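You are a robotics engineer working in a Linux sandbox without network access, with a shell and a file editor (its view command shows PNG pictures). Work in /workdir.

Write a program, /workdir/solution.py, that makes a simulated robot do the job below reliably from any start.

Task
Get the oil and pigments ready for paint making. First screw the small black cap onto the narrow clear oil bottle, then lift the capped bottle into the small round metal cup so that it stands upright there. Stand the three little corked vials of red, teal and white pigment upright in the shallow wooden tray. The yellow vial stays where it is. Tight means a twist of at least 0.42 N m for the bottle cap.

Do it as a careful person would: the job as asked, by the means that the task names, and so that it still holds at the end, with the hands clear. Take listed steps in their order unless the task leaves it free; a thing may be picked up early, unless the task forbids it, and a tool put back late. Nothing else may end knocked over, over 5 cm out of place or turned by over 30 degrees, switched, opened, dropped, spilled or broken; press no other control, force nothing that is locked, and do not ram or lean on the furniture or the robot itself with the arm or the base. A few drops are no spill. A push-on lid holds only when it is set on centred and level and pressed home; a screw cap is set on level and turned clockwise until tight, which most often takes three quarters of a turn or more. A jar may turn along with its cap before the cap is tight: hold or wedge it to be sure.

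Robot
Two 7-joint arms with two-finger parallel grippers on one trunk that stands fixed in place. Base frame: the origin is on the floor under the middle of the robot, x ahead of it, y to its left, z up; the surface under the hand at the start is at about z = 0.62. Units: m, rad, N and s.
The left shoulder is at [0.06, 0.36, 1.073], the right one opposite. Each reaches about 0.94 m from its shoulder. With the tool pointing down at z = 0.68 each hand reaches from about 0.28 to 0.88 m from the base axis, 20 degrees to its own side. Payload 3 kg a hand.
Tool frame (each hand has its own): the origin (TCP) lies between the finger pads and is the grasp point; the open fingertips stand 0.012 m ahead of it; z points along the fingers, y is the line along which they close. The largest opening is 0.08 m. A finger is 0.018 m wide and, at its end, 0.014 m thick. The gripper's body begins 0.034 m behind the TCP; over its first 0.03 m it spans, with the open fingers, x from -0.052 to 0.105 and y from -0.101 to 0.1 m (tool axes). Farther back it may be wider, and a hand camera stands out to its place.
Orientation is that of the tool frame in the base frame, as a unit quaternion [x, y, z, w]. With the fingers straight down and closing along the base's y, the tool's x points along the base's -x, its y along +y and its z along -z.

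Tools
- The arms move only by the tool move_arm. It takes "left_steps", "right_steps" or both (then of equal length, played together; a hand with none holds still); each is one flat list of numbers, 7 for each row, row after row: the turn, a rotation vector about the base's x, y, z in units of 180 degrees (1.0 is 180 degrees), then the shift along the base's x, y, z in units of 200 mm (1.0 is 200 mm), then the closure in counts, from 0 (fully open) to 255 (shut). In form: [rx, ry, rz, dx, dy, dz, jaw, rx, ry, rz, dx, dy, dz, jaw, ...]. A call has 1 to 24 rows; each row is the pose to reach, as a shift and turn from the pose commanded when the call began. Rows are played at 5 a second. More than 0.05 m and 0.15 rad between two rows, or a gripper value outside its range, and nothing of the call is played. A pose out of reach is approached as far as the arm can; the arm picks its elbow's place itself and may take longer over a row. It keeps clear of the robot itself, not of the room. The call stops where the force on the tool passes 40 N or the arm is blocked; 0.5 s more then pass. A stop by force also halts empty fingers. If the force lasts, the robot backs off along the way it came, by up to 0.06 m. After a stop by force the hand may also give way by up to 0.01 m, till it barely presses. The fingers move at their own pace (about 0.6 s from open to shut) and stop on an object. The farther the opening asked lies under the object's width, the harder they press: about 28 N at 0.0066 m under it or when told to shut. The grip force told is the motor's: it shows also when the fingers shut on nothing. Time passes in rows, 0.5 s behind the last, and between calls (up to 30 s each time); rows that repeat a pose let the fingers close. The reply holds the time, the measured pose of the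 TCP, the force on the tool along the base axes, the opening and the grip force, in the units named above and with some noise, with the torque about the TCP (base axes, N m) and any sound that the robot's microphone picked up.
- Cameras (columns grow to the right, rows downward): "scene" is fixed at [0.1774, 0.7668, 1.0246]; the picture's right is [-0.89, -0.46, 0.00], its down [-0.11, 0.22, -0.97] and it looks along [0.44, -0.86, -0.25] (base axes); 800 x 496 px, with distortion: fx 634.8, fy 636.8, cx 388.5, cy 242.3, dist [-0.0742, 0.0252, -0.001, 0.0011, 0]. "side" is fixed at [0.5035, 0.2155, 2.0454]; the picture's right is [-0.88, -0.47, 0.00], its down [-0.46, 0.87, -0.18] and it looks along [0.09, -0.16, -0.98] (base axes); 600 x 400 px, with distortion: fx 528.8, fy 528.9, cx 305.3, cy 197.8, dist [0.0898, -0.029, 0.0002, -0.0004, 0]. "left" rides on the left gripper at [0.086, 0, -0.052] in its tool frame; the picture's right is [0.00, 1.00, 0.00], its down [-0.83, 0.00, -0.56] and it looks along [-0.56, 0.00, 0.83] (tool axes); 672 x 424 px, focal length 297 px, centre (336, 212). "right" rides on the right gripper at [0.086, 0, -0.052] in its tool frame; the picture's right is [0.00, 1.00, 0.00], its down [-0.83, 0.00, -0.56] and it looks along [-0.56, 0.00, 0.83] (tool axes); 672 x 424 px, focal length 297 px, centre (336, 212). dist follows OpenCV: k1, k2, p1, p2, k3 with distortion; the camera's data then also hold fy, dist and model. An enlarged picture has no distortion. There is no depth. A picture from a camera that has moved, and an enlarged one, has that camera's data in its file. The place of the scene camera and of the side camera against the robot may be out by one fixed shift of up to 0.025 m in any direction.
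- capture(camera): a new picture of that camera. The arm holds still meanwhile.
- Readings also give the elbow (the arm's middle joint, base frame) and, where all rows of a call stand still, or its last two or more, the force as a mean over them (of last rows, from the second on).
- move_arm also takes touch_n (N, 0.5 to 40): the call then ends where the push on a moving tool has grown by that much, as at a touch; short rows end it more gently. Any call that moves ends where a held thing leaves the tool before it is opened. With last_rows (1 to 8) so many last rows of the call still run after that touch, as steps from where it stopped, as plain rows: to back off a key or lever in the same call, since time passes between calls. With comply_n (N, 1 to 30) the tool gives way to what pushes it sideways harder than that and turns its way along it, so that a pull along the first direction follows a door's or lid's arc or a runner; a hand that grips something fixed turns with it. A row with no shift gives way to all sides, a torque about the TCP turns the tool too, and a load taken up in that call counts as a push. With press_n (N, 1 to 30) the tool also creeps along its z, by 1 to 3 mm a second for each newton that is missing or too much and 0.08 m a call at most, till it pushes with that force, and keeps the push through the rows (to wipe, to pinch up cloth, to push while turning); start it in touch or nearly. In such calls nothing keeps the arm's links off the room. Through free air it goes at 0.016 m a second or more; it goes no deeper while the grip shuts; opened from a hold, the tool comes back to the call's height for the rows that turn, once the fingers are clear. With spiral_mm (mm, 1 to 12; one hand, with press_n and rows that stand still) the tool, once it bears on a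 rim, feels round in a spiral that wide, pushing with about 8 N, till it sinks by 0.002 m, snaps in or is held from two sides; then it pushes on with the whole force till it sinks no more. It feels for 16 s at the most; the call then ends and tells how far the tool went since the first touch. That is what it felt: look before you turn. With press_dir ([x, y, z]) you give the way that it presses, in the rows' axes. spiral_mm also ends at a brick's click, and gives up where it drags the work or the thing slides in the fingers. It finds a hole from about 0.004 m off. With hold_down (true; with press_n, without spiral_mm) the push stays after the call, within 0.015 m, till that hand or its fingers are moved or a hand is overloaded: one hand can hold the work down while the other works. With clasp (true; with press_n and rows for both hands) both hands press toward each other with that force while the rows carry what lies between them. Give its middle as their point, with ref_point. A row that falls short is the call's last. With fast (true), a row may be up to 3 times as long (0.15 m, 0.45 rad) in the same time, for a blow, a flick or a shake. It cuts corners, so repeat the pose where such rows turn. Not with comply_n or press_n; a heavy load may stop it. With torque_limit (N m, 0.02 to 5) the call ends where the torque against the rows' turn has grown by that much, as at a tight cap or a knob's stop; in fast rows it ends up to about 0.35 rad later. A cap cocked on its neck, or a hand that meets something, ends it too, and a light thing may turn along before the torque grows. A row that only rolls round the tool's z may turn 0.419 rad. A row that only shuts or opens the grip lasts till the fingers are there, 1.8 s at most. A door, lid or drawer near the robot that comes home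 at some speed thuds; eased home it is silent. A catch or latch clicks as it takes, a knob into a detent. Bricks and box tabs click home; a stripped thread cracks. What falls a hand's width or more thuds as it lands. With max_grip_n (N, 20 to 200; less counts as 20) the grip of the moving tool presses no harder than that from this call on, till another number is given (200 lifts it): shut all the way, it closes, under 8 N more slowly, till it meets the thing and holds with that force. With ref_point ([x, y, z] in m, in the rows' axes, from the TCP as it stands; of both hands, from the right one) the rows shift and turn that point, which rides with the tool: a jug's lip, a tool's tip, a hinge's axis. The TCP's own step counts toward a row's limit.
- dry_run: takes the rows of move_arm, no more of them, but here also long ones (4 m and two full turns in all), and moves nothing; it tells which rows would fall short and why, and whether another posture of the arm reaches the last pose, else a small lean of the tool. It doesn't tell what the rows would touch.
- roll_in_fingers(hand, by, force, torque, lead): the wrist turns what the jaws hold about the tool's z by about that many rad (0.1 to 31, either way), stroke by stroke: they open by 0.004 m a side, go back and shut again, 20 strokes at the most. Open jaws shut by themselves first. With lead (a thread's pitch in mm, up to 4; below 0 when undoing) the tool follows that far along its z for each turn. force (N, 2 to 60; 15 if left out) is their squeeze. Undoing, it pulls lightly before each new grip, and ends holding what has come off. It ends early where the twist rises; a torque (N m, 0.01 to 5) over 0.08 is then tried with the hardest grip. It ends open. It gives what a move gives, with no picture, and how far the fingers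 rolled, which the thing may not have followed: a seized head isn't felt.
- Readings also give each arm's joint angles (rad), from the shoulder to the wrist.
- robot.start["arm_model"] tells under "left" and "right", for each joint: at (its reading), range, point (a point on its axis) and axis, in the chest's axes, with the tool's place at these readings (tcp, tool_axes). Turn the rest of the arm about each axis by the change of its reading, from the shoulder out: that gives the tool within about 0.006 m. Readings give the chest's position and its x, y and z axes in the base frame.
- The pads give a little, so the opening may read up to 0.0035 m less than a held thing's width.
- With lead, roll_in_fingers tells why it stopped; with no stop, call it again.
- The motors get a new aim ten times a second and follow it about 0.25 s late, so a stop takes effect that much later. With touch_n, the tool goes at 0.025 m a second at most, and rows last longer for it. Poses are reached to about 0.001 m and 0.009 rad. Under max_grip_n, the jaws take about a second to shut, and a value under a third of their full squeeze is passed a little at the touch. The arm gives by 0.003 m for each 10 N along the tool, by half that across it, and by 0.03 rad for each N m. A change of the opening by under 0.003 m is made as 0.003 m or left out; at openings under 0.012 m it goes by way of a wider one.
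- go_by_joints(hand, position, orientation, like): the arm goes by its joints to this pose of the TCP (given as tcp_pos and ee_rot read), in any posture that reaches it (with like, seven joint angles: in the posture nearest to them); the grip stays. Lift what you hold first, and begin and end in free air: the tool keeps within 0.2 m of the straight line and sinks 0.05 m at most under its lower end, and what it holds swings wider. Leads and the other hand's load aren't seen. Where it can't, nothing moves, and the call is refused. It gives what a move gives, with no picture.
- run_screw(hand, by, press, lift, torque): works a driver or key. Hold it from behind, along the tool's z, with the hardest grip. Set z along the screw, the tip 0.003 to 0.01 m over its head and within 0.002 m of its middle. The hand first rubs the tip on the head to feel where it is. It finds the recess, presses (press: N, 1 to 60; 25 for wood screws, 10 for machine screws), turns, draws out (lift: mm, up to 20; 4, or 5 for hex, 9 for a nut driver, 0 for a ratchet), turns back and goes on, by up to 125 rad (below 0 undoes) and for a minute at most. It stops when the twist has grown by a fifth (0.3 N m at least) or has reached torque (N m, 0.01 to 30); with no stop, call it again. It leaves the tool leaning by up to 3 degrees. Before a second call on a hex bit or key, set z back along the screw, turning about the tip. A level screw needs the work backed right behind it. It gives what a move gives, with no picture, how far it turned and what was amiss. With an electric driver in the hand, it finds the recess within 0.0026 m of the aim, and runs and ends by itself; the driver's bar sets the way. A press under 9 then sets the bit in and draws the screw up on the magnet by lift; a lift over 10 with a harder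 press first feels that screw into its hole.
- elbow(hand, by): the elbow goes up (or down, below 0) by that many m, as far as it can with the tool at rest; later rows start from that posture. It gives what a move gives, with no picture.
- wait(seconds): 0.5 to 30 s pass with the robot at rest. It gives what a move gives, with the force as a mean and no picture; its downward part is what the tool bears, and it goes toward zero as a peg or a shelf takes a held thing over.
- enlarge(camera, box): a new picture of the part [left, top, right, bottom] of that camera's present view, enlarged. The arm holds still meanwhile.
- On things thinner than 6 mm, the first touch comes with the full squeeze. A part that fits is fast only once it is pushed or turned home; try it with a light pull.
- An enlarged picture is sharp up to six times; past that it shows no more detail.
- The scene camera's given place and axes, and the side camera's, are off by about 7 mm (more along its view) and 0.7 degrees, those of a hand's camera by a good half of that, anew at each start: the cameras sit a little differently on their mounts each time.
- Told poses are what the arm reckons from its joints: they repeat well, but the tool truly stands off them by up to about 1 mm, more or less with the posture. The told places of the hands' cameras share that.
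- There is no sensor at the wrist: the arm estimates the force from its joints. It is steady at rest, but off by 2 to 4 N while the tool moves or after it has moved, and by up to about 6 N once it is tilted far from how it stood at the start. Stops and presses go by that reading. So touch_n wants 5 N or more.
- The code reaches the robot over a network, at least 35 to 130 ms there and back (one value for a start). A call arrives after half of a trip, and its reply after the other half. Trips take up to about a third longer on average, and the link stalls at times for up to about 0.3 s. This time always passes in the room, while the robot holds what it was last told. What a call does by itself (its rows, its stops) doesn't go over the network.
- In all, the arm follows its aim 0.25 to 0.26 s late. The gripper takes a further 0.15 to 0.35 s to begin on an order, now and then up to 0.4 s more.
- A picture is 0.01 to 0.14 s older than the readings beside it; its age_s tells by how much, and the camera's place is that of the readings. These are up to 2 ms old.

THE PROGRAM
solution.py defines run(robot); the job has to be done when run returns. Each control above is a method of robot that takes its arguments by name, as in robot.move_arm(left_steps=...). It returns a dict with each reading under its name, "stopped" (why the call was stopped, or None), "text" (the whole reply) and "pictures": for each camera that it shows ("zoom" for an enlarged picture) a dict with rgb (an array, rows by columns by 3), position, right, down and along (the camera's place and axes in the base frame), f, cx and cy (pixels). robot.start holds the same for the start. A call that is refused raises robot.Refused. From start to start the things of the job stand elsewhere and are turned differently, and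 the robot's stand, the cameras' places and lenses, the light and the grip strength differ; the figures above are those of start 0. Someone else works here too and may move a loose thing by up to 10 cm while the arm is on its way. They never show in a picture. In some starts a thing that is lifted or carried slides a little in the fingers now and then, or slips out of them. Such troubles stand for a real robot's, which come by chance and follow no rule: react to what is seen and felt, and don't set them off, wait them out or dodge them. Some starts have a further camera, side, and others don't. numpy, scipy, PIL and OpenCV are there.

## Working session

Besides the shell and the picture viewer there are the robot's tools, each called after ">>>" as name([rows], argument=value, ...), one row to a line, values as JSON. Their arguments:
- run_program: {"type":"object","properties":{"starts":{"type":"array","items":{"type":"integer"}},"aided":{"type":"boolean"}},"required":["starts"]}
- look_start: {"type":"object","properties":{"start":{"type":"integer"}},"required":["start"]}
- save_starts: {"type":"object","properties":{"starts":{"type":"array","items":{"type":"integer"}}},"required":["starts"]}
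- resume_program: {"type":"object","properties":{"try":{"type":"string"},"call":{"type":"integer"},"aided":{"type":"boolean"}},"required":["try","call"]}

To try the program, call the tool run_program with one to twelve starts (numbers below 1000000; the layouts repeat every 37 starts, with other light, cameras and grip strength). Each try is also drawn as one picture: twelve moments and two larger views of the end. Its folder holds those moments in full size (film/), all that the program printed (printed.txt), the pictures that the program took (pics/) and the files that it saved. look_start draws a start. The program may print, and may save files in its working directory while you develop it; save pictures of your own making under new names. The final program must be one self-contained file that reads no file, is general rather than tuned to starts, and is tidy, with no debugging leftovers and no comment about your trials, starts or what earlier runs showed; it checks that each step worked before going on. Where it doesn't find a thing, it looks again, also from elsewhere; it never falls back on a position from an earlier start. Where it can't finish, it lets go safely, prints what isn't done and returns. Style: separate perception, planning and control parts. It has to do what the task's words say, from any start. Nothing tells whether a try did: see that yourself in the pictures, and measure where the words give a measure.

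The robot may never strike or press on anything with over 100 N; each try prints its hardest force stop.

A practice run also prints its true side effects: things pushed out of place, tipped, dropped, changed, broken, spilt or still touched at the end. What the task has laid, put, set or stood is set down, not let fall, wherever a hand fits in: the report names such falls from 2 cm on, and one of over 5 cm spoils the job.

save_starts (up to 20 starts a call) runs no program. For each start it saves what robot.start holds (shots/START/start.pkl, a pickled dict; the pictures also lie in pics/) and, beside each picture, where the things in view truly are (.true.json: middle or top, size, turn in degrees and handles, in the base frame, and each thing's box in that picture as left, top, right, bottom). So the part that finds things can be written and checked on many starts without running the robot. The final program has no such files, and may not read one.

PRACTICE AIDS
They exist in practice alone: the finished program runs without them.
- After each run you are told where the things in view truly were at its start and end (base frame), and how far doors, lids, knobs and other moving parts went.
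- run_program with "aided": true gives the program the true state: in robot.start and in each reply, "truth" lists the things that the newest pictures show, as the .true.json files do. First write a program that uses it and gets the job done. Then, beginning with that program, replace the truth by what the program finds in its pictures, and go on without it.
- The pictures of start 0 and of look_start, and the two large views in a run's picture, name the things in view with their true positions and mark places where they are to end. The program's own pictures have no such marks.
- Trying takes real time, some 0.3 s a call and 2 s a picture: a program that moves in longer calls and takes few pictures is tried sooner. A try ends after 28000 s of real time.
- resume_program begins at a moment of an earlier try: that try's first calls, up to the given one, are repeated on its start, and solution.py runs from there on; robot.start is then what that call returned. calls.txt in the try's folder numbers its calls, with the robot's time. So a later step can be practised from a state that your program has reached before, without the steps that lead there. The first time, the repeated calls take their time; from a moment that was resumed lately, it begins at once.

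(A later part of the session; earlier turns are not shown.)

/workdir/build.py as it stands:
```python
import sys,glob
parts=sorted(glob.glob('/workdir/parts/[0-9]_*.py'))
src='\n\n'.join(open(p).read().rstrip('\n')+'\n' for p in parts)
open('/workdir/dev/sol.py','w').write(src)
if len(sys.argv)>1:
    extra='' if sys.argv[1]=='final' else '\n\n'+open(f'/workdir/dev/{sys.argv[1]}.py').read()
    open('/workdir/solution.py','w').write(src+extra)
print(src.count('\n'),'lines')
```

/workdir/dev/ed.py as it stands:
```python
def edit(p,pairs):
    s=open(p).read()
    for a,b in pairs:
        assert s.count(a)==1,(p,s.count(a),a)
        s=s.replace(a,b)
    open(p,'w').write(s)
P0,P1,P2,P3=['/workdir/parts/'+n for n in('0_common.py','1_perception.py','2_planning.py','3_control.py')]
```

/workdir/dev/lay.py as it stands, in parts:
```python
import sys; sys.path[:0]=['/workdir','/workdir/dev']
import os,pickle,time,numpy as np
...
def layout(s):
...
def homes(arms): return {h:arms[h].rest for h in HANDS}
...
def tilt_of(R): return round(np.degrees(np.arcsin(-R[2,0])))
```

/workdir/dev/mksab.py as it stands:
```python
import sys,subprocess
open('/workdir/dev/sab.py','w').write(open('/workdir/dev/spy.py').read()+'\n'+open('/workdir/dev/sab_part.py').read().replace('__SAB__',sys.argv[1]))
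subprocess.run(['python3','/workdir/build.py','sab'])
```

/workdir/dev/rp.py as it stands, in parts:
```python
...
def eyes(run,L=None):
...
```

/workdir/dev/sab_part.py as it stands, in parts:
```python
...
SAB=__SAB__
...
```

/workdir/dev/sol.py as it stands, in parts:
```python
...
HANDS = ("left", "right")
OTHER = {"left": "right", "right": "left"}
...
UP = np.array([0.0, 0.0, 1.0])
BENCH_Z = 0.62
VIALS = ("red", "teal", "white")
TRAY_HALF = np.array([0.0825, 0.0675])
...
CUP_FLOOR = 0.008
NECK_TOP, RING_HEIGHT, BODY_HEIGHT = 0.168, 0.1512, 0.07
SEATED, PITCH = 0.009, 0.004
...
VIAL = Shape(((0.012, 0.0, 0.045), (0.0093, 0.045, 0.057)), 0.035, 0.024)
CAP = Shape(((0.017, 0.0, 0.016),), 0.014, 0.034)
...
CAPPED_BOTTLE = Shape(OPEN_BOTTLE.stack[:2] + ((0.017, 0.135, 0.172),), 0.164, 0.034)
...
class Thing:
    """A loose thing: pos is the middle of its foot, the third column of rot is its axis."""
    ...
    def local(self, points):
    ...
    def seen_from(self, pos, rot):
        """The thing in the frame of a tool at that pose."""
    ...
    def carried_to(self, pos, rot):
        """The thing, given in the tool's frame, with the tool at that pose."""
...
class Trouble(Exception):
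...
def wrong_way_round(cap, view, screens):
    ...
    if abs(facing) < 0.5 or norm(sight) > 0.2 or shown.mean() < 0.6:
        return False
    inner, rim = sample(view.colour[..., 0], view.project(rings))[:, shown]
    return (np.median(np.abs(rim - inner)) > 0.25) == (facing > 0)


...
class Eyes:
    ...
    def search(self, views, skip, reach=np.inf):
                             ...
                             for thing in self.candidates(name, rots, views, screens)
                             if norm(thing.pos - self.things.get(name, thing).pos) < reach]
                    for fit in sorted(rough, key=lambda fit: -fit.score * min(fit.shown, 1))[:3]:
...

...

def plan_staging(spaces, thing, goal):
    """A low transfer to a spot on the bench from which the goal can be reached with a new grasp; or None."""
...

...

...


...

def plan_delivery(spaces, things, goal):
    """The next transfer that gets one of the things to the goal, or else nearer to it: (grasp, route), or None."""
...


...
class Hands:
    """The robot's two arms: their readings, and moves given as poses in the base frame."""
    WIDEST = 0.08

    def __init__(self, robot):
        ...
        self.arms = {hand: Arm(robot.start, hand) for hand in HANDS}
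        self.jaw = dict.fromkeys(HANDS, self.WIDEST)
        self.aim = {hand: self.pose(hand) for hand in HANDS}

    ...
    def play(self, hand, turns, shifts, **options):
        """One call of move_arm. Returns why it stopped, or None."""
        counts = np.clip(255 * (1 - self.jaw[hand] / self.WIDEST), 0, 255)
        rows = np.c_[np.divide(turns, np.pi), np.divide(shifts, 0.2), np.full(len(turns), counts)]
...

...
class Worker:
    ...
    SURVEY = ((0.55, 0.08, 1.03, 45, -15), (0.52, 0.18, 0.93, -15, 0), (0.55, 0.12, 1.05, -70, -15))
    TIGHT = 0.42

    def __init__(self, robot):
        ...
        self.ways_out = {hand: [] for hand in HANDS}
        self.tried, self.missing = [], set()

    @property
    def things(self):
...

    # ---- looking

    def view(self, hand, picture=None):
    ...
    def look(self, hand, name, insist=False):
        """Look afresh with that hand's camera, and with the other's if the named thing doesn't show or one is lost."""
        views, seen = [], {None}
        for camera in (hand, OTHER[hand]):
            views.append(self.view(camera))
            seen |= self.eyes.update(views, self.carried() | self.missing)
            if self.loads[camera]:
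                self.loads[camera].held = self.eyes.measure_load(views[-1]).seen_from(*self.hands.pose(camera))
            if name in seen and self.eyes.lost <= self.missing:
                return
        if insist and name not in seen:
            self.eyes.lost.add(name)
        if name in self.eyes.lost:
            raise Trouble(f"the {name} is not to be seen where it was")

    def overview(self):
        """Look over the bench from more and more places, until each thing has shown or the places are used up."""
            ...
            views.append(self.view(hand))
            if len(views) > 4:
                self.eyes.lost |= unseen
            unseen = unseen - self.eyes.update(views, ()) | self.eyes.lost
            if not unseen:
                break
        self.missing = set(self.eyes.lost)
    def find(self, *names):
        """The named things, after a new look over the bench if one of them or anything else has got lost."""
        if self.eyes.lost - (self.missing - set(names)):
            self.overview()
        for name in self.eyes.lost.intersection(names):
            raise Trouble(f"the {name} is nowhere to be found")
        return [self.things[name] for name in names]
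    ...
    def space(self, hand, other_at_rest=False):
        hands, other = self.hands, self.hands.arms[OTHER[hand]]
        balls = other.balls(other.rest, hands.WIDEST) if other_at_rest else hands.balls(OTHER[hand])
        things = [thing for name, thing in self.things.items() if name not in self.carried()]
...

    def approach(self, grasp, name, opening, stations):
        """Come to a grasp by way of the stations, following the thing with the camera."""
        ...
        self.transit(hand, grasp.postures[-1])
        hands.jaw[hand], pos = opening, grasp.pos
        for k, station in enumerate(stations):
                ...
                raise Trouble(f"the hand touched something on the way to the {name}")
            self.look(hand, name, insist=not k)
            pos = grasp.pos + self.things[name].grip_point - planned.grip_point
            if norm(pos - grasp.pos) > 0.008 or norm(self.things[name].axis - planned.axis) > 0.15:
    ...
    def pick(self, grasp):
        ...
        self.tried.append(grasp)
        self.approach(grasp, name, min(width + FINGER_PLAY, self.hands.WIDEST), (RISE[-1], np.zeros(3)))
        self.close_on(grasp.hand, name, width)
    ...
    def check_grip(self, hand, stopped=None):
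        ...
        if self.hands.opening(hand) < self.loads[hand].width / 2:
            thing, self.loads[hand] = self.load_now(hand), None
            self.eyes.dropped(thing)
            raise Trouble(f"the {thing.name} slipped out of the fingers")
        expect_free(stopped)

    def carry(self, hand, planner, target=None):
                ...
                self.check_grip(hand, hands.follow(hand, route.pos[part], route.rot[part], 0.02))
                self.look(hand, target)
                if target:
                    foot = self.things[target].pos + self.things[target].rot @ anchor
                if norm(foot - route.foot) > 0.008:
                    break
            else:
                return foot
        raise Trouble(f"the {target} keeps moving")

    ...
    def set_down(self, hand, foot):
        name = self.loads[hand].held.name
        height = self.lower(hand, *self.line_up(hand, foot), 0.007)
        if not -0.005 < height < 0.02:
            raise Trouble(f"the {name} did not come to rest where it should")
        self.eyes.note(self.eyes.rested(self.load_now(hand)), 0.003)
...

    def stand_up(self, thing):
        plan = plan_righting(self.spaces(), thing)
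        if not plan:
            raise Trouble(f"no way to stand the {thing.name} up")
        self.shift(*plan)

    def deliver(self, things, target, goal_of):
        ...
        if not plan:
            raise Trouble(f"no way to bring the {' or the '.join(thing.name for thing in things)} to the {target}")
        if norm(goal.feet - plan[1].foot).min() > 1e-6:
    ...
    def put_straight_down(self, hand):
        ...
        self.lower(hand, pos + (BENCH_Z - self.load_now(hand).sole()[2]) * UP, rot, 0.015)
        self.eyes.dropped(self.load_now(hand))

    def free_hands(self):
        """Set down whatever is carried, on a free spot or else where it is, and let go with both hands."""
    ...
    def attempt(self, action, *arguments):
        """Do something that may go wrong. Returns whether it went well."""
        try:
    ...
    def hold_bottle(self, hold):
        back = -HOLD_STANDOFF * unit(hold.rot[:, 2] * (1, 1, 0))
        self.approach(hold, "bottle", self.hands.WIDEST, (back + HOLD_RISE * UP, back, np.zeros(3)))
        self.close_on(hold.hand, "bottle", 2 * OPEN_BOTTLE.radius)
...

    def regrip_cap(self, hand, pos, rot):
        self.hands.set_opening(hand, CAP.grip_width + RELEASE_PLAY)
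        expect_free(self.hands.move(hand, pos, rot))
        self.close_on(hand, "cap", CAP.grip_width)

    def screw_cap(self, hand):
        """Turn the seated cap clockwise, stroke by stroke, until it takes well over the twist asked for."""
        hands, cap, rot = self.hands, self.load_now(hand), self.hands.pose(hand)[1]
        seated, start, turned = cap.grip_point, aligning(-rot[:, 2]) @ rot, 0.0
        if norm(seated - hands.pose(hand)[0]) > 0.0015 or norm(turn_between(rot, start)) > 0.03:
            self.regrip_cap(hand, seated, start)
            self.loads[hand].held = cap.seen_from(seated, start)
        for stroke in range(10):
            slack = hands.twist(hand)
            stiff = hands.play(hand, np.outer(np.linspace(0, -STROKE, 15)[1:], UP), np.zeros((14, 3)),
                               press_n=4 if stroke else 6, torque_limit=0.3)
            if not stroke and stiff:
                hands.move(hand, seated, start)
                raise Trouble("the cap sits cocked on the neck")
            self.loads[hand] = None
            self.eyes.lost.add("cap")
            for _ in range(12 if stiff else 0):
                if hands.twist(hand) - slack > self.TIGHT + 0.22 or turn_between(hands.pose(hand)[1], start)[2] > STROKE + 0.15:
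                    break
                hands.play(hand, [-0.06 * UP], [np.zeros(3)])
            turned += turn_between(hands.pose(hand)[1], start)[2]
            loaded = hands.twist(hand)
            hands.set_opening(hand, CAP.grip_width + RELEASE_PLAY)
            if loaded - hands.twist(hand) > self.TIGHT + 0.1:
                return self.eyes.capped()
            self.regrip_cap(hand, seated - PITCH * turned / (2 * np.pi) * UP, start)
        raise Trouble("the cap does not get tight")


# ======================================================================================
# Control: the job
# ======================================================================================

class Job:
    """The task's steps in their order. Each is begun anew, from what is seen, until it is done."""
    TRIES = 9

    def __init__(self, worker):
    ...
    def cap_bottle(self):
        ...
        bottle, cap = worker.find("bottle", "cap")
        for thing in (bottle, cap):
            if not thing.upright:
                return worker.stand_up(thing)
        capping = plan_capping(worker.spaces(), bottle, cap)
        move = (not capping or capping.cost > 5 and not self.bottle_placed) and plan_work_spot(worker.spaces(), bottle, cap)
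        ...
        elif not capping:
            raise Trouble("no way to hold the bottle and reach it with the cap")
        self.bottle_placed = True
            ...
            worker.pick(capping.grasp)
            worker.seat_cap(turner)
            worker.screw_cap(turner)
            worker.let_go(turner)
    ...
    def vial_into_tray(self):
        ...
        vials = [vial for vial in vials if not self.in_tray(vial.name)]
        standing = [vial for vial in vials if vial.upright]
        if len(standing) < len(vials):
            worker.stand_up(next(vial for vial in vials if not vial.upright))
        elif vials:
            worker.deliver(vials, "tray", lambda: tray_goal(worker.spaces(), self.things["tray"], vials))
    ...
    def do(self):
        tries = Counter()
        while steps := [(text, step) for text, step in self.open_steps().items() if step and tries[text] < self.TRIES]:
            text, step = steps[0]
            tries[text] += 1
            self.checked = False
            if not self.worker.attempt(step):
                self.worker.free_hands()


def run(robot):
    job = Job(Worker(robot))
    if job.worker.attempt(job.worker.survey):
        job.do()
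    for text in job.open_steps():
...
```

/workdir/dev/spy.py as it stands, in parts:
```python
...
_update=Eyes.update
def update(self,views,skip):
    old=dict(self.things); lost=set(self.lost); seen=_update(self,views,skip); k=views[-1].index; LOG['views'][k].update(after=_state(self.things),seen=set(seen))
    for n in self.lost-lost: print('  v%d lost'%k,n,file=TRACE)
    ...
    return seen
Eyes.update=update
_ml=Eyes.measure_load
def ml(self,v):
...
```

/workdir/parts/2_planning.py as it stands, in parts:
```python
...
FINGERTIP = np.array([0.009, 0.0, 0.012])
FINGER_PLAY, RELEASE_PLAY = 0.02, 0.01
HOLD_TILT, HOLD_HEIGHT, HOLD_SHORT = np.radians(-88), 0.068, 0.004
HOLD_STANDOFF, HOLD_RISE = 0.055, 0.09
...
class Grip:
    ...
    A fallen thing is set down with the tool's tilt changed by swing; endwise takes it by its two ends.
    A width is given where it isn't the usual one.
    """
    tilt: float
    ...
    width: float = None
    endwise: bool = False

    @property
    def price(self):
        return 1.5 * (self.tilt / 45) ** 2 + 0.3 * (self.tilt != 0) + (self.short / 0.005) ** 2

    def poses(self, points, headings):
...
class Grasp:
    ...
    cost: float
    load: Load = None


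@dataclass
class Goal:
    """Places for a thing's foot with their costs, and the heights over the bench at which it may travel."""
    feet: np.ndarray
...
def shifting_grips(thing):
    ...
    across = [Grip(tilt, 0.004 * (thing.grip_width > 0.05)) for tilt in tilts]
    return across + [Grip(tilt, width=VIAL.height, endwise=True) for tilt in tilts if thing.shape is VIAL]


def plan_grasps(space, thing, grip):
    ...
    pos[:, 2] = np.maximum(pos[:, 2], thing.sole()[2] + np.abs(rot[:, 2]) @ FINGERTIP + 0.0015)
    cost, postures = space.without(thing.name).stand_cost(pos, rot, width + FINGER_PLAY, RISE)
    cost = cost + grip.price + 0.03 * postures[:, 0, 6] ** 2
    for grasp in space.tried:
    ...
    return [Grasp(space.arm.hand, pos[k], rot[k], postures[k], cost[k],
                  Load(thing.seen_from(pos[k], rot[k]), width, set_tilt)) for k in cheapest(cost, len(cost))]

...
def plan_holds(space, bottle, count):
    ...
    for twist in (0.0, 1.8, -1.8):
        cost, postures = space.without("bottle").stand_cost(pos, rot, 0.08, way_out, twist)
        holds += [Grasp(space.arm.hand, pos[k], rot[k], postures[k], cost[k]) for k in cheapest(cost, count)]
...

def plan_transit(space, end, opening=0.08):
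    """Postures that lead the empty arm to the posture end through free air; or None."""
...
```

```bash
cd /workdir && export OMP_NUM_THREADS=1 OPENBLAS_NUM_THREADS=1 && cat > /tmp/e2.py <<'E'
import sys; sys.path.insert(0,'/workdir/dev')
from ed import *
edit(P1,[("if norm(thing.pos - self.things.get(name, thing).pos) < reach]","if norm((thing.pos - self.things.get(name, thing).pos)[:2]) < reach]")])
s=open(P2).read()
a=s.index('def plan_staging('); b=s.index('def plan_delivery(')
s=s[:a]+'''def plan_detour(spaces, thing, feet, grips, goal, onward_grips=None):
    """A transfer to one of the first spots from which the goal can be reached with a new grasp; or None."""
    def options():
        for foot in feet:
            plan = plan_transfer(spaces, thing, bench_goal(foot[None], foot), grips)
            if plan:
                load, rot = plan[0].load, plan[1].rot[-1]
                onward = plan_transfer(spaces, load.held.carried_to(foot - rot @ load.sole, rot), goal, onward_grips)
                if onward:
                    yield plan[1].cost + onward[1].cost, plan

    return best_of(options(), 4)


def plan_staging(spaces, thing, goal):
    """A low transfer to a handier spot on the way to the goal; or None."""
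    feet = free_spots(spaces[0].bench, spaces[0].things, thing, thing.pos, 1000)
    handy = np.array([0.65, np.clip(goal.feet[0, 1], -0.15, 0.15), BENCH_Z])
    feet = feet[norm(feet - thing.pos) > 0.04]
    feet = feet[np.argsort(norm(feet - handy) + 1.2 * np.maximum(norm(feet - thing.pos), 0.08))]
    return plan_detour(spaces, thing, feet[:60:3], grips_for(thing.shape, fingertips=True), goal)


def plan_righting(spaces, thing):
    """A transfer that turns a fallen thing toward upright, or first lays it where that can be done; or None."""
    centre = np.array([0.58, np.clip(thing.pos[1], -0.15, 0.15), BENCH_Z])
    near, handy = (free_spots(spaces[0].bench, spaces[0].things, thing, spot, 60)[::6] for spot in (thing.pos, centre))
    goal, grips = bench_goal(np.vstack([near, handy]), centre), righting_grips(thing.shape)
    return plan_transfer(spaces, thing, goal, grips) or plan_detour(spaces, thing, handy, shifting_grips(thing), goal, grips)


'''+s[b:]
open(P2,'w').write(s)

s=open(P3).read()
a=s.index('    def regrip_cap('); b=s.index('# ====',a)
s=s[:a]+'''    def regrip_cap(self, hand, pos, rot):
        """Close the opened fingers on the cap again, from that pose."""
        expect_free(self.hands.move(hand, pos, rot))
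        self.close_on(hand, "cap", CAP.grip_width)

    def turn_cap(self, hand, start, limit):
        """Turn the gripped cap clockwise by one stroke, or until it takes the twist limit. Returns whether it does."""
        hands, slack = self.hands, self.hands.twist(hand)
        stiff = hands.play(hand, np.outer(np.linspace(0, -STROKE, 15)[1:], UP), np.zeros((14, 3)),
                           press_n=4 if self.screwed else 6, torque_limit=0.3)
        for _ in range(12 if stiff else 0):
            if hands.twist(hand) - slack > limit:
                return True
            if turn_between(hands.pose(hand)[1], start)[2] > STROKE + 0.15:
                break
            hands.play(hand, [-0.06 * UP], [np.zeros(3)])
        return False

    def screw_cap(self, hand):
        """Turn the seated cap, stroke by stroke, until it takes well over the twist asked for."""
        hands, load, cap, rot = self.hands, self.loads[hand], self.load_now(hand), self.hands.pose(hand)[1]
        pos, start = cap.grip_point, aligning(-rot[:, 2]) @ rot
        self.unload(hand)
        if norm(pos - hands.pose(hand)[0]) > 0.0015 or norm(turn_between(rot, start)) > 0.03:
            hands.set_opening(hand, CAP.grip_width + RELEASE_PLAY)
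            self.regrip_cap(hand, pos, start)
        for _ in range(10):
            if self.turn_cap(hand, start, self.TIGHT + 0.22 if self.screwed else 0.25) and not self.screwed:
                self.loads[hand] = replace(load, held=cap.seen_from(pos, start))
                hands.move(hand, pos, start)
                raise Trouble("the cap sits cocked on the neck")
            turned, loaded = turn_between(hands.pose(hand)[1], start)[2], hands.twist(hand)
            self.screwed = self.screwed or turned > STROKE / 2
            hands.set_opening(hand, CAP.grip_width + RELEASE_PLAY)
            if loaded - hands.twist(hand) > self.TIGHT + 0.1:
                return self.eyes.capped()
            pos = pos - PITCH * turned / (2 * np.pi) * UP
            self.regrip_cap(hand, pos, start)
        self.screwed = False
        raise Trouble("the cap does not get tight")


'''+s[b:]
open(P3,'w').write(s)
edit(P3,[
('''        self.tried, self.missing = [], set()
''','''        self.tried, self.missing = [], set()
        self.screwed = False
'''),
('''    # ---- looking
''','''    def unload(self, hand):
        """From now on the hand carries nothing, and what it carried has to be sought."""
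        self.eyes.dropped(self.load_now(hand))
        self.loads[hand] = None

    # ---- looking
'''),
('''        """Look afresh with that hand's camera, and with the other's if the named thing doesn't show or one is lost."""
        views, seen = [], {None}
        for camera in (hand, OTHER[hand]):
            views.append(self.view(camera))
            seen |= self.eyes.update(views, self.carried() | self.missing)
''','''        """Look afresh with that hand's camera, and with the other's if the named thing doesn't show or one is lost.

        Returns whether anything has been moved.
        """
        views, seen, skip, before = [], {None}, self.carried() | self.missing, dict(self.things)
        for camera in (hand, OTHER[hand]):
            views.append(self.view(camera))
            seen |= self.eyes.update(views[-1], skip) | self.eyes.search(views, skip, self.NEARBY)
'''),
('''            if name in seen and self.eyes.lost <= self.missing:
                return
''','''            if name in seen and self.eyes.lost <= skip:
                break
'''),
('''            raise Trouble(f"the {name} is not to be seen where it was")
''','''            raise Trouble(f"the {name} is not to be seen where it was")
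        return any(norm(self.things[name].middle - thing.middle) > 0.015 for name, thing in before.items())
'''),
('''    TIGHT = 0.42
''','''    NEARBY = 0.15
    TIGHT = 0.42
'''),
('''            if len(views) > 4:
                self.eyes.lost |= unseen
            unseen = unseen - self.eyes.update(views, ()) | self.eyes.lost
            if not unseen:
''','''            unseen -= self.eyes.update(views[-1], ())
            if len(views) > 4:
                self.eyes.lost |= unseen
            unseen = unseen - self.eyes.search(views, (), np.inf if len(views) > 3 else self.NEARBY) | self.eyes.lost
            if not unseen:
'''),
('''        """The named things, after a new look over the bench if one of them or anything else has got lost."""
        if self.eyes.lost - (self.missing - set(names)):
            self.overview()
        for name in self.eyes.lost.intersection(names):
            raise Trouble(''','''        """The named things, after a new look over the bench if anything has got lost."""
        if self.eyes.lost - self.missing:
            self.overview()
        for name in self.eyes.lost.intersection(names):
            raise Impasse('''),
('''            self.look(hand, name, insist=not k)
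''','''            if self.look(hand, name, insist=not k):
                raise Trouble("something has been moved")
'''),
('''            thing, self.loads[hand] = self.load_now(hand), None
            self.eyes.dropped(thing)
            raise Trouble(f"the {thing.name} slipped out of the fingers")
''','''            name = self.loads[hand].held.name
            self.unload(hand)
            raise Trouble(f"the {name} slipped out of the fingers")
'''),
('''                self.look(hand, target)
                if target:''','''                changed = self.look(hand, target)
                if target:'''),
('''                if norm(foot - route.foot) > 0.008:
''','''                if changed or norm(foot - route.foot) > 0.008:
'''),
('''        raise Trouble(f"the {target} keeps moving")''','''        raise Trouble("things keep moving")'''),
('''        height = self.lower(hand, *self.line_up(hand, foot), 0.007)
        if not -0.005 < height < 0.02:
''','''        if not abs(self.lower(hand, *self.line_up(hand, foot), 0.02)) < 0.02:
'''),
('''    def stand_up(self, thing):
        plan = plan_righting(self.spaces(), thing)
        if not plan:
            raise Trouble(f"no way to stand the {thing.name} up")
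        self.shift(*plan)
''','''    def stand_up(self, *things):
        """Do the next step toward standing one of the fallen things up."""
        for thing in things:
            plan = plan_righting(self.spaces(), thing)
            if plan:
                return self.shift(*plan)
        raise Impasse(f"no way to stand the {things[0].name} up")
'''),
('''            raise Trouble(f"no way to bring the {' or''','''            raise Impasse(f"no way to bring the {' or'''),
('''        self.eyes.dropped(self.load_now(hand))

    def free_hands''','''        self.unload(hand)

    def free_hands'''),
('''        """Do something that may go wrong. Returns whether it went well."""''','''        """Do something that may go wrong. Returns what went wrong, or None."""'''),
('''            return False
        return True

    # ---- the cap''','''            return trouble
        return None

    # ---- the cap'''),
('''    TRIES = 9
''','''    PATIENCE, TROUBLE_COST, IMPASSE_COST = 30, 3, 12
'''),
('''        for thing in (bottle, cap):
            if not thing.upright:
                return worker.stand_up(thing)
''','''        fallen = [thing for thing in (bottle, cap) if not thing.upright]
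        if fallen:
            return worker.stand_up(*fallen)
        worker.screwed = worker.screwed and cap.pos[2] > BENCH_Z + BODY_HEIGHT
'''),
('''            raise Trouble("no way to hold the bottle''','''            raise Impasse("no way to hold the bottle'''),
('''            worker.seat_cap(turner)
''','''            if not worker.screwed:
                worker.seat_cap(turner)
'''),
('''        standing = [vial for vial in vials if vial.upright]
        if len(standing) < len(vials):
            worker.stand_up(next(vial for vial in vials if not vial.upright))
''','''        fallen = [vial for vial in vials if not vial.upright]
        if fallen:
            worker.stand_up(*fallen)
'''),
('''        tries = Counter()
        while steps := [(text, step) for text, step in self.open_steps().items() if step and tries[text] < self.TRIES]:
            text, step = steps[0]
            tries[text] += 1
            self.checked = False
            if not self.worker.attempt(step):
                self.worker.free_hands()
''','''        worker, spent = self.worker, Counter()
        while steps := [(text, step) for text, step in self.open_steps().items() if step and spent[text] < self.PATIENCE]:
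            text, step = steps[0]
            self.checked = False
            trouble = worker.attempt(step)
            spent[text] += self.IMPASSE_COST if isinstance(trouble, Impasse) else self.TROUBLE_COST if trouble else 1
            if trouble:
                worker.free_hands()
            if isinstance(trouble, Impasse) and spent[text] < self.PATIENCE:
                worker.attempt(worker.overview)
'''),
('''    if job.worker.attempt(job.worker.survey):
''','''    if not job.worker.attempt(job.worker.survey):
'''),
])
edit('/workdir/dev/spy.py',[('''def update(self,views,skip):
    old=dict(self.things); lost=set(self.lost); seen=_update(self,views,skip); k=views[-1].index; LOG''','''_search=Eyes.search
def update(self,views,skip,*a,f=_update):
    old=dict(self.things); lost=set(self.lost); seen=f(self,views,skip,*a); k=(views if f is _update else views[-1]).index
    if k==9 and f is _search: return seen
    LOG'''),('''Eyes.update=update
''','''Eyes.update=update; Eyes.search=lambda self,*a: update(self,*a,f=_search)
''')])
E
python3 /tmp/e2.py && python3 build.py && python3 -m pyflakes dev/sol.py; cat > dev/t5.py <<'E'
from lay import *
rng=np.random.default_rng(int(sys.argv[1])); ok=0
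for it in range(14):
    s=int(rng.integers(37)); st,T,B=layout(s); arms={h:Arm(st,h) for h in HANDS}; q=homes(arms); t=time.time()
    del T['cap']; T['bottle'].shape=CAPPED_BOTTLE; T['bottle'].pos=T['cup'].pos+UP*CUP_FLOOR
    sp=lambda: spaces(arms,T,B,q); names=[v for v in VIALS if v in T]; n=int(rng.integers(len(names)))
    for k in range(n):
        g=tray_goal(sp(),T['tray'],[T[v] for v in names]); T[names.pop()].pos=g.feet[0]
    g=tray_goal(sp(),T['tray'],[T[v] for v in names]); v=names.pop()
    for _ in range(999):
        rot=yawed(rng.uniform(0,6.3))@turn((0,np.pi/2,0)); mid=g.feet[0]+np.r_[rng.normal(0,0.025,2),0.012]
        th=Thing(v,VIAL,mid-rot[:,2]*0.0285,rot); pts=th.pos+np.outer(np.linspace(0.008,0.05,5),th.axis)+0.003*UP
        if min(thing_gap(o,pts).min() for o in T.values() if o.name!=v)>0.012 and (np.abs(T['tray'].local(mid)[:2])<TRAY_HALF).all(): break
    T[v]=th; p=plan_righting(sp(),th)
    print(s,n,th.middle,T['tray'].local(th.middle)[:2],p and (p[0].hand,tilt_of(p[0].rot),p[0].load.set_tilt,p[0].load.width,round(p[1].cost,1)),'%.0fs'%(time.time()-t),flush=True)
E
cd dev; (python3 t5.py 1 > a.txt &  python3 t5.py 2 > b.txt; wait); cat a.txt b.txt
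```

```text
1975 lines
17 1 [ 0.859 -0.143  0.637] [ 0.031 -0.033] None 2s
9 1 [ 0.589 -0.122  0.637] [0.017 0.025] None 2s
4 2 [ 0.595 -0.094  0.637] [0.034 0.005] None 4s
10 0 [ 0.788 -0.113  0.637] [0.    0.024] ('right', 20, -62, 0.024, np.float64(5.2)) 2s
28 2 [ 0.773 -0.092  0.637] [-0.012 -0.028] None 4s
2 0 [ 0.703 -0.049  0.637] [-0.008  0.001] ('right', 15, 15.0, 0.024, np.float64(4.4)) 78s
31 2 [ 0.731 -0.013  0.637] [-0.041 -0.022] None 5s
21 1 [ 0.582 -0.004  0.637] [ 0.034 -0.   ] None 1s
35 2 [ 0.622 -0.036  0.637] [-0.039  0.02 ] None 3s
25 2 [ 0.724 -0.081  0.637] [0.029 0.016] None 4s
28 0 [ 0.784 -0.029  0.637] [0.023 0.026] ('right', 20, -62, 0.024, np.float64(5.7)) 3s
18 0 [ 0.734 -0.151  0.637] [-0.    -0.005] ('right', 20, -62, 0.024, np.float64(4.5)) 2s
11 1 [ 0.863 -0.063  0.637] [0.034 0.003] None 2s
32 0 [ 0.844 -0.114  0.637] [-0.005 -0.017] ('right', 30, 30.0, 0.024, np.float64(7.6)) 14s
30 0 [ 0.822 -0.033  0.637] [0.025 0.019] None 2s
12 1 [ 0.805 -0.118  0.637] [-0.033 -0.025] None 2s
20 0 [ 0.868 -0.062  0.637] [ 0.014 -0.022] None 1s
27 1 [0.835 0.017 0.637] [-0.017 -0.015] None 2s
34 2 [ 0.673 -0.134  0.637] [ 0.039 -0.02 ] None 3s
12 1 [ 0.821 -0.127  0.637] [-0.026 -0.007] None 2s
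36 0 [ 0.589 -0.004  0.637] [0.037 0.008] None 1s
16 2 [ 0.741 -0.124  0.637] [ 0.012 -0.015] None 3s
17 2 [ 0.804 -0.089  0.637] [-0.045 -0.021] None 2s
3 0 [ 0.612 -0.16   0.637] [ 0.001 -0.041] None 1s
9 2 [ 0.597 -0.117  0.637] [0.023 0.018] None 3s
22 2 [ 0.69  -0.071  0.637] [0.026 0.021] None 4s
23 0 [ 0.674 -0.063  0.637] [-0.003 -0.006] ('right', 20, -62, 0.024, np.float64(6.1)) 3s
25 0 [ 0.757 -0.078  0.637] [ 0.032 -0.017] ('right', 30, -60, 0.024, np.float64(5.7)) 2s
python3.13: No module named pyflakes
```

```bash
cd /workdir && export OMP_NUM_THREADS=1 OPENBLAS_NUM_THREADS=1 && python3 build.py spy && python3 -c "
import ast;ast.parse(open('solution.py').read())" && sed -n '/^_update=/,/^Eyes.update/p' dev/spy.py
```

```text
1975 lines
_update=Eyes.update
_search=Eyes.search
def update(self,views,skip,*a,f=_update):
    old=dict(self.things); lost=set(self.lost); seen=f(self,views,skip,*a); k=(views if f is _update else views[-1]).index
    if k==9 and f is _search: return seen
    LOG['views'][k].update(after=_state(self.things),seen=set(seen))
    for n in self.lost-lost: print('  v%d lost'%k,n,file=TRACE)
    for n in seen:
        t=self.things[n]
        if n in lost or norm(t.middle-old[n].middle)>0.004 or t.axis@old[n].axis<0.95: print('  v%d'%k,n,'found' if n in lost else 'moved %.1f'%(1e3*norm(t.middle-old[n].middle)),t.middle.round(3),t.axis.round(2),file=TRACE)
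    return seen
Eyes.update=update; Eyes.search=lambda self,*a: update(self,*a,f=_search)
```

>>> run_program(starts=[100])

```text
start 100: the program ran to its end; ended at 265 s after 149 calls; force stops 0; side effects: none; picture: runs/022_start100/film.png
truly, at the start (base frame, m): linseed oil bottle middle [0.528, 0.222, 0.704], turned 38.0 degrees; medium cup middle [0.873, 0.036, 0.65], turned 144.0 degrees; pigment vial middle [0.57, -0.166, 0.648], turned 125.0 degrees; vial tray middle [0.818, -0.112, 0.635], turned -174.0 degrees; pigment vial middle [0.527, -0.117, 0.648], turned 88.0 degrees; pigment vial middle [0.61, -0.502, 0.648], turned 40.0 degrees; desk fan vanes middle [0.855, 0.257, 0.885], turned to 0.0 degrees (shut 0.0, open 180.0); bottle cap middle [0.61, 0.06, 0.628], turned 0.0 degrees; desk fan speed dial middle [0.829, 0.248, 0.667], turned to 0.0 degrees (shut 0.0, open 120.0); desk fan middle [0.895, 0.272, 0.819], turned -70.0 degrees
truly, at the end (base frame, m): linseed oil bottle middle [0.873, 0.037, 0.712], turned 5.0 degrees; medium cup middle [0.873, 0.036, 0.65], turned 144.0 degrees; pigment vial middle [0.815, -0.098, 0.653], turned 81.0 degrees; vial tray middle [0.818, -0.112, 0.635], turned -174.0 degrees; pigment vial middle [0.774, -0.103, 0.653], turned 89.0 degrees; pigment vial middle [0.792, -0.142, 0.653], turned 38.0 degrees
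truly, parts that move: desk fan vanes turns from 0 (shut) to 180 (open) degrees: 0 at the start, 0 to 0 on the way, 0 at the end; desk fan speed dial turns from 0 (shut) to 120 (open) degrees: 0 at the start, 0 to 0 on the way, 0 at the end; top plan chest drawer slides from 0 (shut) to 613 (open) mm: 0 at the start, 0 to 0 on the way, 0 at the end; second plan chest drawer slides from 0 (shut) to 613 (open) mm: 0 at the start, 0 to 0 on the way, 0 at the end; third plan chest drawer slides from 0 (shut) to 613 (open) mm: 0 at the start, 0 to 0 on the way, 0 at the end; radio volume knob turns from 0 (shut) to 270 (open) degrees: 0 at the start, 0 to 0 on the way, 0 at the end; radio tuning knob turns from 0 (shut) to 270 (open) degrees: 0 at the start, 0 to 0 on the way, 0 at the end
#149 END views 46 sim 265 real 769
```

```bash
cd /workdir && export OMP_NUM_THREADS=1 OPENBLAS_NUM_THREADS=1 && cat > /tmp/e3.py <<'E'
import sys; sys.path.insert(0,'/workdir/dev')
from ed import *
edit(P2,[
('''    A width is given where it isn't the usual one.
''','''    A width is given where it isn't the usual one, and play is how much wider the fingers come down.
'''),
('''    endwise: bool = False
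''','''    endwise: bool = False
    play: float = FINGER_PLAY
'''),
('''(self.short / 0.005) ** 2
''','''(self.short / 0.005) ** 2 + 2 * (self.play < FINGER_PLAY)
'''),
('''    load: Load = None


@dataclass
class Goal''','''    load: Load = None
    opening: float = WIDEST


@dataclass
class Goal'''),
('''    return across + [Grip(tilt, width=VIAL.height, endwise=True) for tilt in tilts if thing.shape is VIAL]
''','''    grips = across + [Grip(tilt, width=VIAL.height, endwise=True) for tilt in tilts if thing.shape is VIAL]
    return grips + [replace(grip, play=0.006) for grip in grips]
'''),
('''    cost, postures = space.without(thing.name).stand_cost(pos, rot, width + FINGER_PLAY, RISE)
''','''    opening = min(width + grip.play, WIDEST)
    cost, postures = space.without(thing.name).stand_cost(pos, rot, opening, RISE)
'''),
('''width, set_tilt)) for k in''','''width, set_tilt), opening) for k in'''),
('''stand_cost(pos, rot, 0.08, way_out, twist)''','''stand_cost(pos, rot, WIDEST, way_out, twist)'''),
('''def plan_transit(space, end, opening=0.08):''','''def plan_transit(space, end, opening=WIDEST):'''),
('''FINGER_PLAY, RELEASE_PLAY = 0.02, 0.01
''','''WIDEST, FINGER_PLAY, RELEASE_PLAY = 0.08, 0.02, 0.01
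'''),
('''def plan_righting(spaces, thing):
    """A transfer that turns a fallen thing toward upright, or first lays it where that can be done; or None."""
''','''def plan_clearing(spaces, fallen, centre):
    """A transfer that takes one of the pigment vials away from beside a fallen thing; or None."""
    bench, things = spaces[0].bench, spaces[0].things
    for vial in sorted(things, key=lambda thing: norm(thing.pos - fallen.middle)):
        if vial.name in VIALS and vial.upright and norm(vial.pos - fallen.middle) < 0.13:
            feet = free_spots(bench, things, vial, centre, 200)
            goal = bench_goal(feet[norm(feet - fallen.middle) > 0.18][:50:5], centre)
            plan = plan_transfer(spaces, vial, goal, grips_for(VIAL, fingertips=True))
            if plan:
                return plan
    return None


def plan_righting(spaces, thing):
    """A transfer that turns a fallen thing toward upright, or else makes room for that; or None."""
'''),
('''    return plan_transfer(spaces, thing, goal, grips) or plan_detour(spaces, thing, handy, shifting_grips(thing), goal, grips)
''','''    return (plan_transfer(spaces, thing, goal, grips) or plan_detour(spaces, thing, handy, shifting_grips(thing), goal, grips)
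            or plan_clearing(spaces, thing, centre))
'''),
('''    return best_of(options(), 4)


def plan_staging''','''    return best_of(options(), 4 if thing.upright else 1)


def plan_staging'''),
])
edit(P3,[
('''    WIDEST = 0.08
''',''),
('dict.fromkeys(HANDS, self.WIDEST)','dict.fromkeys(HANDS, WIDEST)'),
('self.jaw[hand] / self.WIDEST','self.jaw[hand] / WIDEST'),
('other.rest, hands.WIDEST','other.rest, WIDEST'),
('def approach(self, grasp, name, opening, stations)','def approach(self, grasp, name, stations)'),
('hands.jaw[hand], pos = opening, grasp.pos','hands.jaw[hand], pos = grasp.opening, grasp.pos'),
('self.approach(grasp, name, min(width + FINGER_PLAY, self.hands.WIDEST), (RISE','self.approach(grasp, name, (RISE'),
('self.approach(hold, "bottle", self.hands.WIDEST, (back','self.approach(hold, "bottle", (back'),
])
edit('/workdir/dev/t5.py',[('''    T[v]=th; p=plan_righting(sp(),th)
    print(s,n,th.middle,T['tray'].local(th.middle)[:2],p and (p[0].hand,tilt_of(p[0].rot),p[0].load.set_tilt,p[0].load.width,round(p[1].cost,1)),'%.0fs'%(time.time()-t),flush=True)''',
'''    T[v]=th; o=[]
    for k in range(5):
        p=plan_righting(sp(),T[v]); o.append(p and (p[0].load.held.name,tilt_of(p[0].rot),p[0].load.width,round(p[0].opening,3),round(float(p[1].cost),1)))
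        if not p: break
        l=p[0].load; r=p[1].rot[-1]; T[l.held.name]=l.held.carried_to(p[1].foot-r@l.sole,r)
        if T[v].upright: break
    print(s,n,th.middle,T['tray'].local(th.middle)[:2],th.axis@T['tray'].rot,T[v].upright,o,'%.0fs'%(time.time()-t),flush=True)''')])
E
python3 /tmp/e3.py && python3 build.py && cd dev && (python3 t5.py 1 > a.txt &  python3 t5.py 2 > b.txt; wait); cat a.txt b.txt
```

```text
1992 lines
17 1 [ 0.859 -0.143  0.637] [ 0.031 -0.033] [-0.844  0.536  0.   ] False [('white', 38, 0.024, 0.044, 5.0), None] 7s
9 1 [ 0.589 -0.122  0.637] [0.017 0.025] [-0.988 -0.154  0.   ] True [('teal', 30, 0.057, 0.063, 10.3), ('teal', 20, 0.024, 0.044, 3.1)] 20s
4 2 [ 0.595 -0.094  0.637] [0.034 0.005] [-0.156  0.988  0.   ] True [('teal', 0, 0.024, 0.044, 4.0), ('red', -30, 0.024, 0.03, 9.2), ('red', 20, 0.024, 0.044, 4.2)] 20s
10 0 [ 0.788 -0.113  0.637] [0.    0.024] [-0.828 -0.56   0.   ] True [('white', 20, 0.024, 0.044, 5.2)] 2s
28 2 [ 0.773 -0.092  0.637] [-0.012 -0.028] [-0.945  0.327  0.   ] False [('teal', 0, 0.024, 0.044, 3.4), ('white', 0, 0.024, 0.044, 3.3), None] 16s
2 0 [ 0.703 -0.049  0.637] [-0.008  0.001] [-0.507  0.862  0.   ] True [('white', 15, 0.024, 0.044, 4.7), ('white', 20, 0.024, 0.044, 3.1)] 99s
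31 2 [ 0.731 -0.013  0.637] [-0.041 -0.022] [-0.945 -0.327  0.   ] False [('white', 15, 0.024, 0.044, 4.9), ('teal', 15, 0.024, 0.044, 4.5), None] 23s
21 1 [ 0.582 -0.004  0.637] [ 0.034 -0.   ] [ 0.992 -0.125  0.   ] True [('teal', -15, 0.024, 0.03, 9.4), ('teal', 20, 0.024, 0.044, 4.1)] 10s
35 2 [ 0.622 -0.036  0.637] [-0.039  0.02 ] [ 0.739 -0.674  0.   ] True [('red', 15, 0.024, 0.03, 6.7), ('red', 20, 0.024, 0.044, 6.2)] 28s
25 2 [ 0.724 -0.081  0.637] [0.029 0.016] [-0.883 -0.469  0.   ] True [('red', -15, 0.024, 0.03, 7.7), ('red', -45, 0.024, 0.044, 7.1)] 11s
28 0 [ 0.784 -0.029  0.637] [0.023 0.026] [-0.688 -0.726  0.   ] True [('white', 20, 0.024, 0.044, 5.7)] 3s
18 0 [ 0.734 -0.151  0.637] [-0.    -0.005] [-0.974  0.225  0.   ] True [('white', 20, 0.024, 0.044, 4.5)] 3s
11 1 [ 0.863 -0.063  0.637] [0.034 0.003] [-0.738 -0.675  0.   ] False [('white', 40, 0.0186, 0.039, 5.7), None] 11s
32 0 [ 0.844 -0.114  0.637] [-0.005 -0.017] [ 0.266 -0.964  0.   ] True [('white', 30, 0.024, 0.044, 7.5), ('white', 20, 0.024, 0.044, 6.9)] 10s
30 0 [ 0.822 -0.033  0.637] [0.025 0.019] [-0.212 -0.977  0.   ] False [None] 3s
12 1 [ 0.805 -0.118  0.637] [-0.033 -0.025] [ 1. -0.  0.] False [('white', 15, 0.024, 0.044, 2.8), None] 5s
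20 0 [ 0.868 -0.062  0.637] [ 0.014 -0.022] [-0.955 -0.298  0.   ] False [None] 2s
27 1 [0.835 0.017 0.637] [-0.017 -0.015] [-0.381 -0.924  0.   ] False [('white', -38, 0.0186, 0.039, 7.5), None] 13s
34 2 [ 0.673 -0.134  0.637] [ 0.039 -0.02 ] [-0.06  -0.998  0.   ] False [('white', 0, 0.024, 0.044, 3.3), ('teal', 0, 0.024, 0.044, 2.4), None] 14s
12 1 [ 0.821 -0.127  0.637] [-0.026 -0.007] [ 0.199 -0.98   0.   ] True [('teal', 15, 0.024, 0.03, 9.9), ('teal', 20, 0.024, 0.044, 1.7)] 9s
36 0 [ 0.589 -0.004  0.637] [0.037 0.008] [ 0.584 -0.812  0.   ] True [('white', -15, 0.057, 0.063, 7.3), ('white', 30, 0.024, 0.044, 9.0)] 30s
16 2 [ 0.741 -0.124  0.637] [ 0.012 -0.015] [-0.039 -0.999  0.   ] True [('teal', -38, 0.0186, 0.039, 5.0), ('red', 20, 0.024, 0.044, 4.9)] 20s
17 2 [ 0.804 -0.089  0.637] [-0.045 -0.021] [-0.122  0.993  0.   ] False [('white', -38, 0.0186, 0.039, 7.1), ('teal', 38, 0.024, 0.044, 5.8), None] 17s
3 0 [ 0.612 -0.16   0.637] [ 0.001 -0.041] [ 0.982 -0.188  0.   ] False [None] 1s
9 2 [ 0.597 -0.117  0.637] [0.023 0.018] [ 0.219 -0.976  0.   ] True [('teal', 0, 0.024, 0.044, 5.0), ('red', 15, 0.024, 0.044, 4.8), ('red', 20, 0.024, 0.044, 3.3)] 49s
22 2 [ 0.69  -0.071  0.637] [0.026 0.021] [0.736 0.677 0.   ] True [('teal', 0, 0.024, 0.044, 4.2), ('red', 15, 0.024, 0.03, 7.2), ('red', 20, 0.024, 0.044, 4.8)] 24s
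23 0 [ 0.674 -0.063  0.637] [-0.003 -0.006] [0.495 0.869 0.   ] True [('white', 20, 0.024, 0.044, 6.1)] 3s
25 0 [ 0.757 -0.078  0.637] [ 0.032 -0.017] [-0.394  0.919  0.   ] True [('white', 30, 0.024, 0.044, 5.7)] 3s
```

```bash
cd /workdir && export OMP_NUM_THREADS=1 OPENBLAS_NUM_THREADS=1 && python3 build.py spy && cat > dev/sum.py <<'E'
import sys,glob,re
for r in sorted(glob.glob(f'/workdir/runs/{sys.argv[1]}*/trace.txt'),key=lambda r:int(re.search(r'start(\d+)',r)[1])):
    L=open(r).read().splitlines(); print('==',r.split('/')[-2],L[-1] if L else '')
    for l in L:
        m=re.search(r'height (\S+)',l); s=re.search(r'slid \w+ \[([^\]]*)\]',l)
        if re.search('Trouble|Not done|lost|found|moved|SAB',l) or m and abs(float(m[1]))>3 or s and max(abs(float(x)) for x in s[1].split())>4: print('  ',l[:150])
E
```

```text
1992 lines
```

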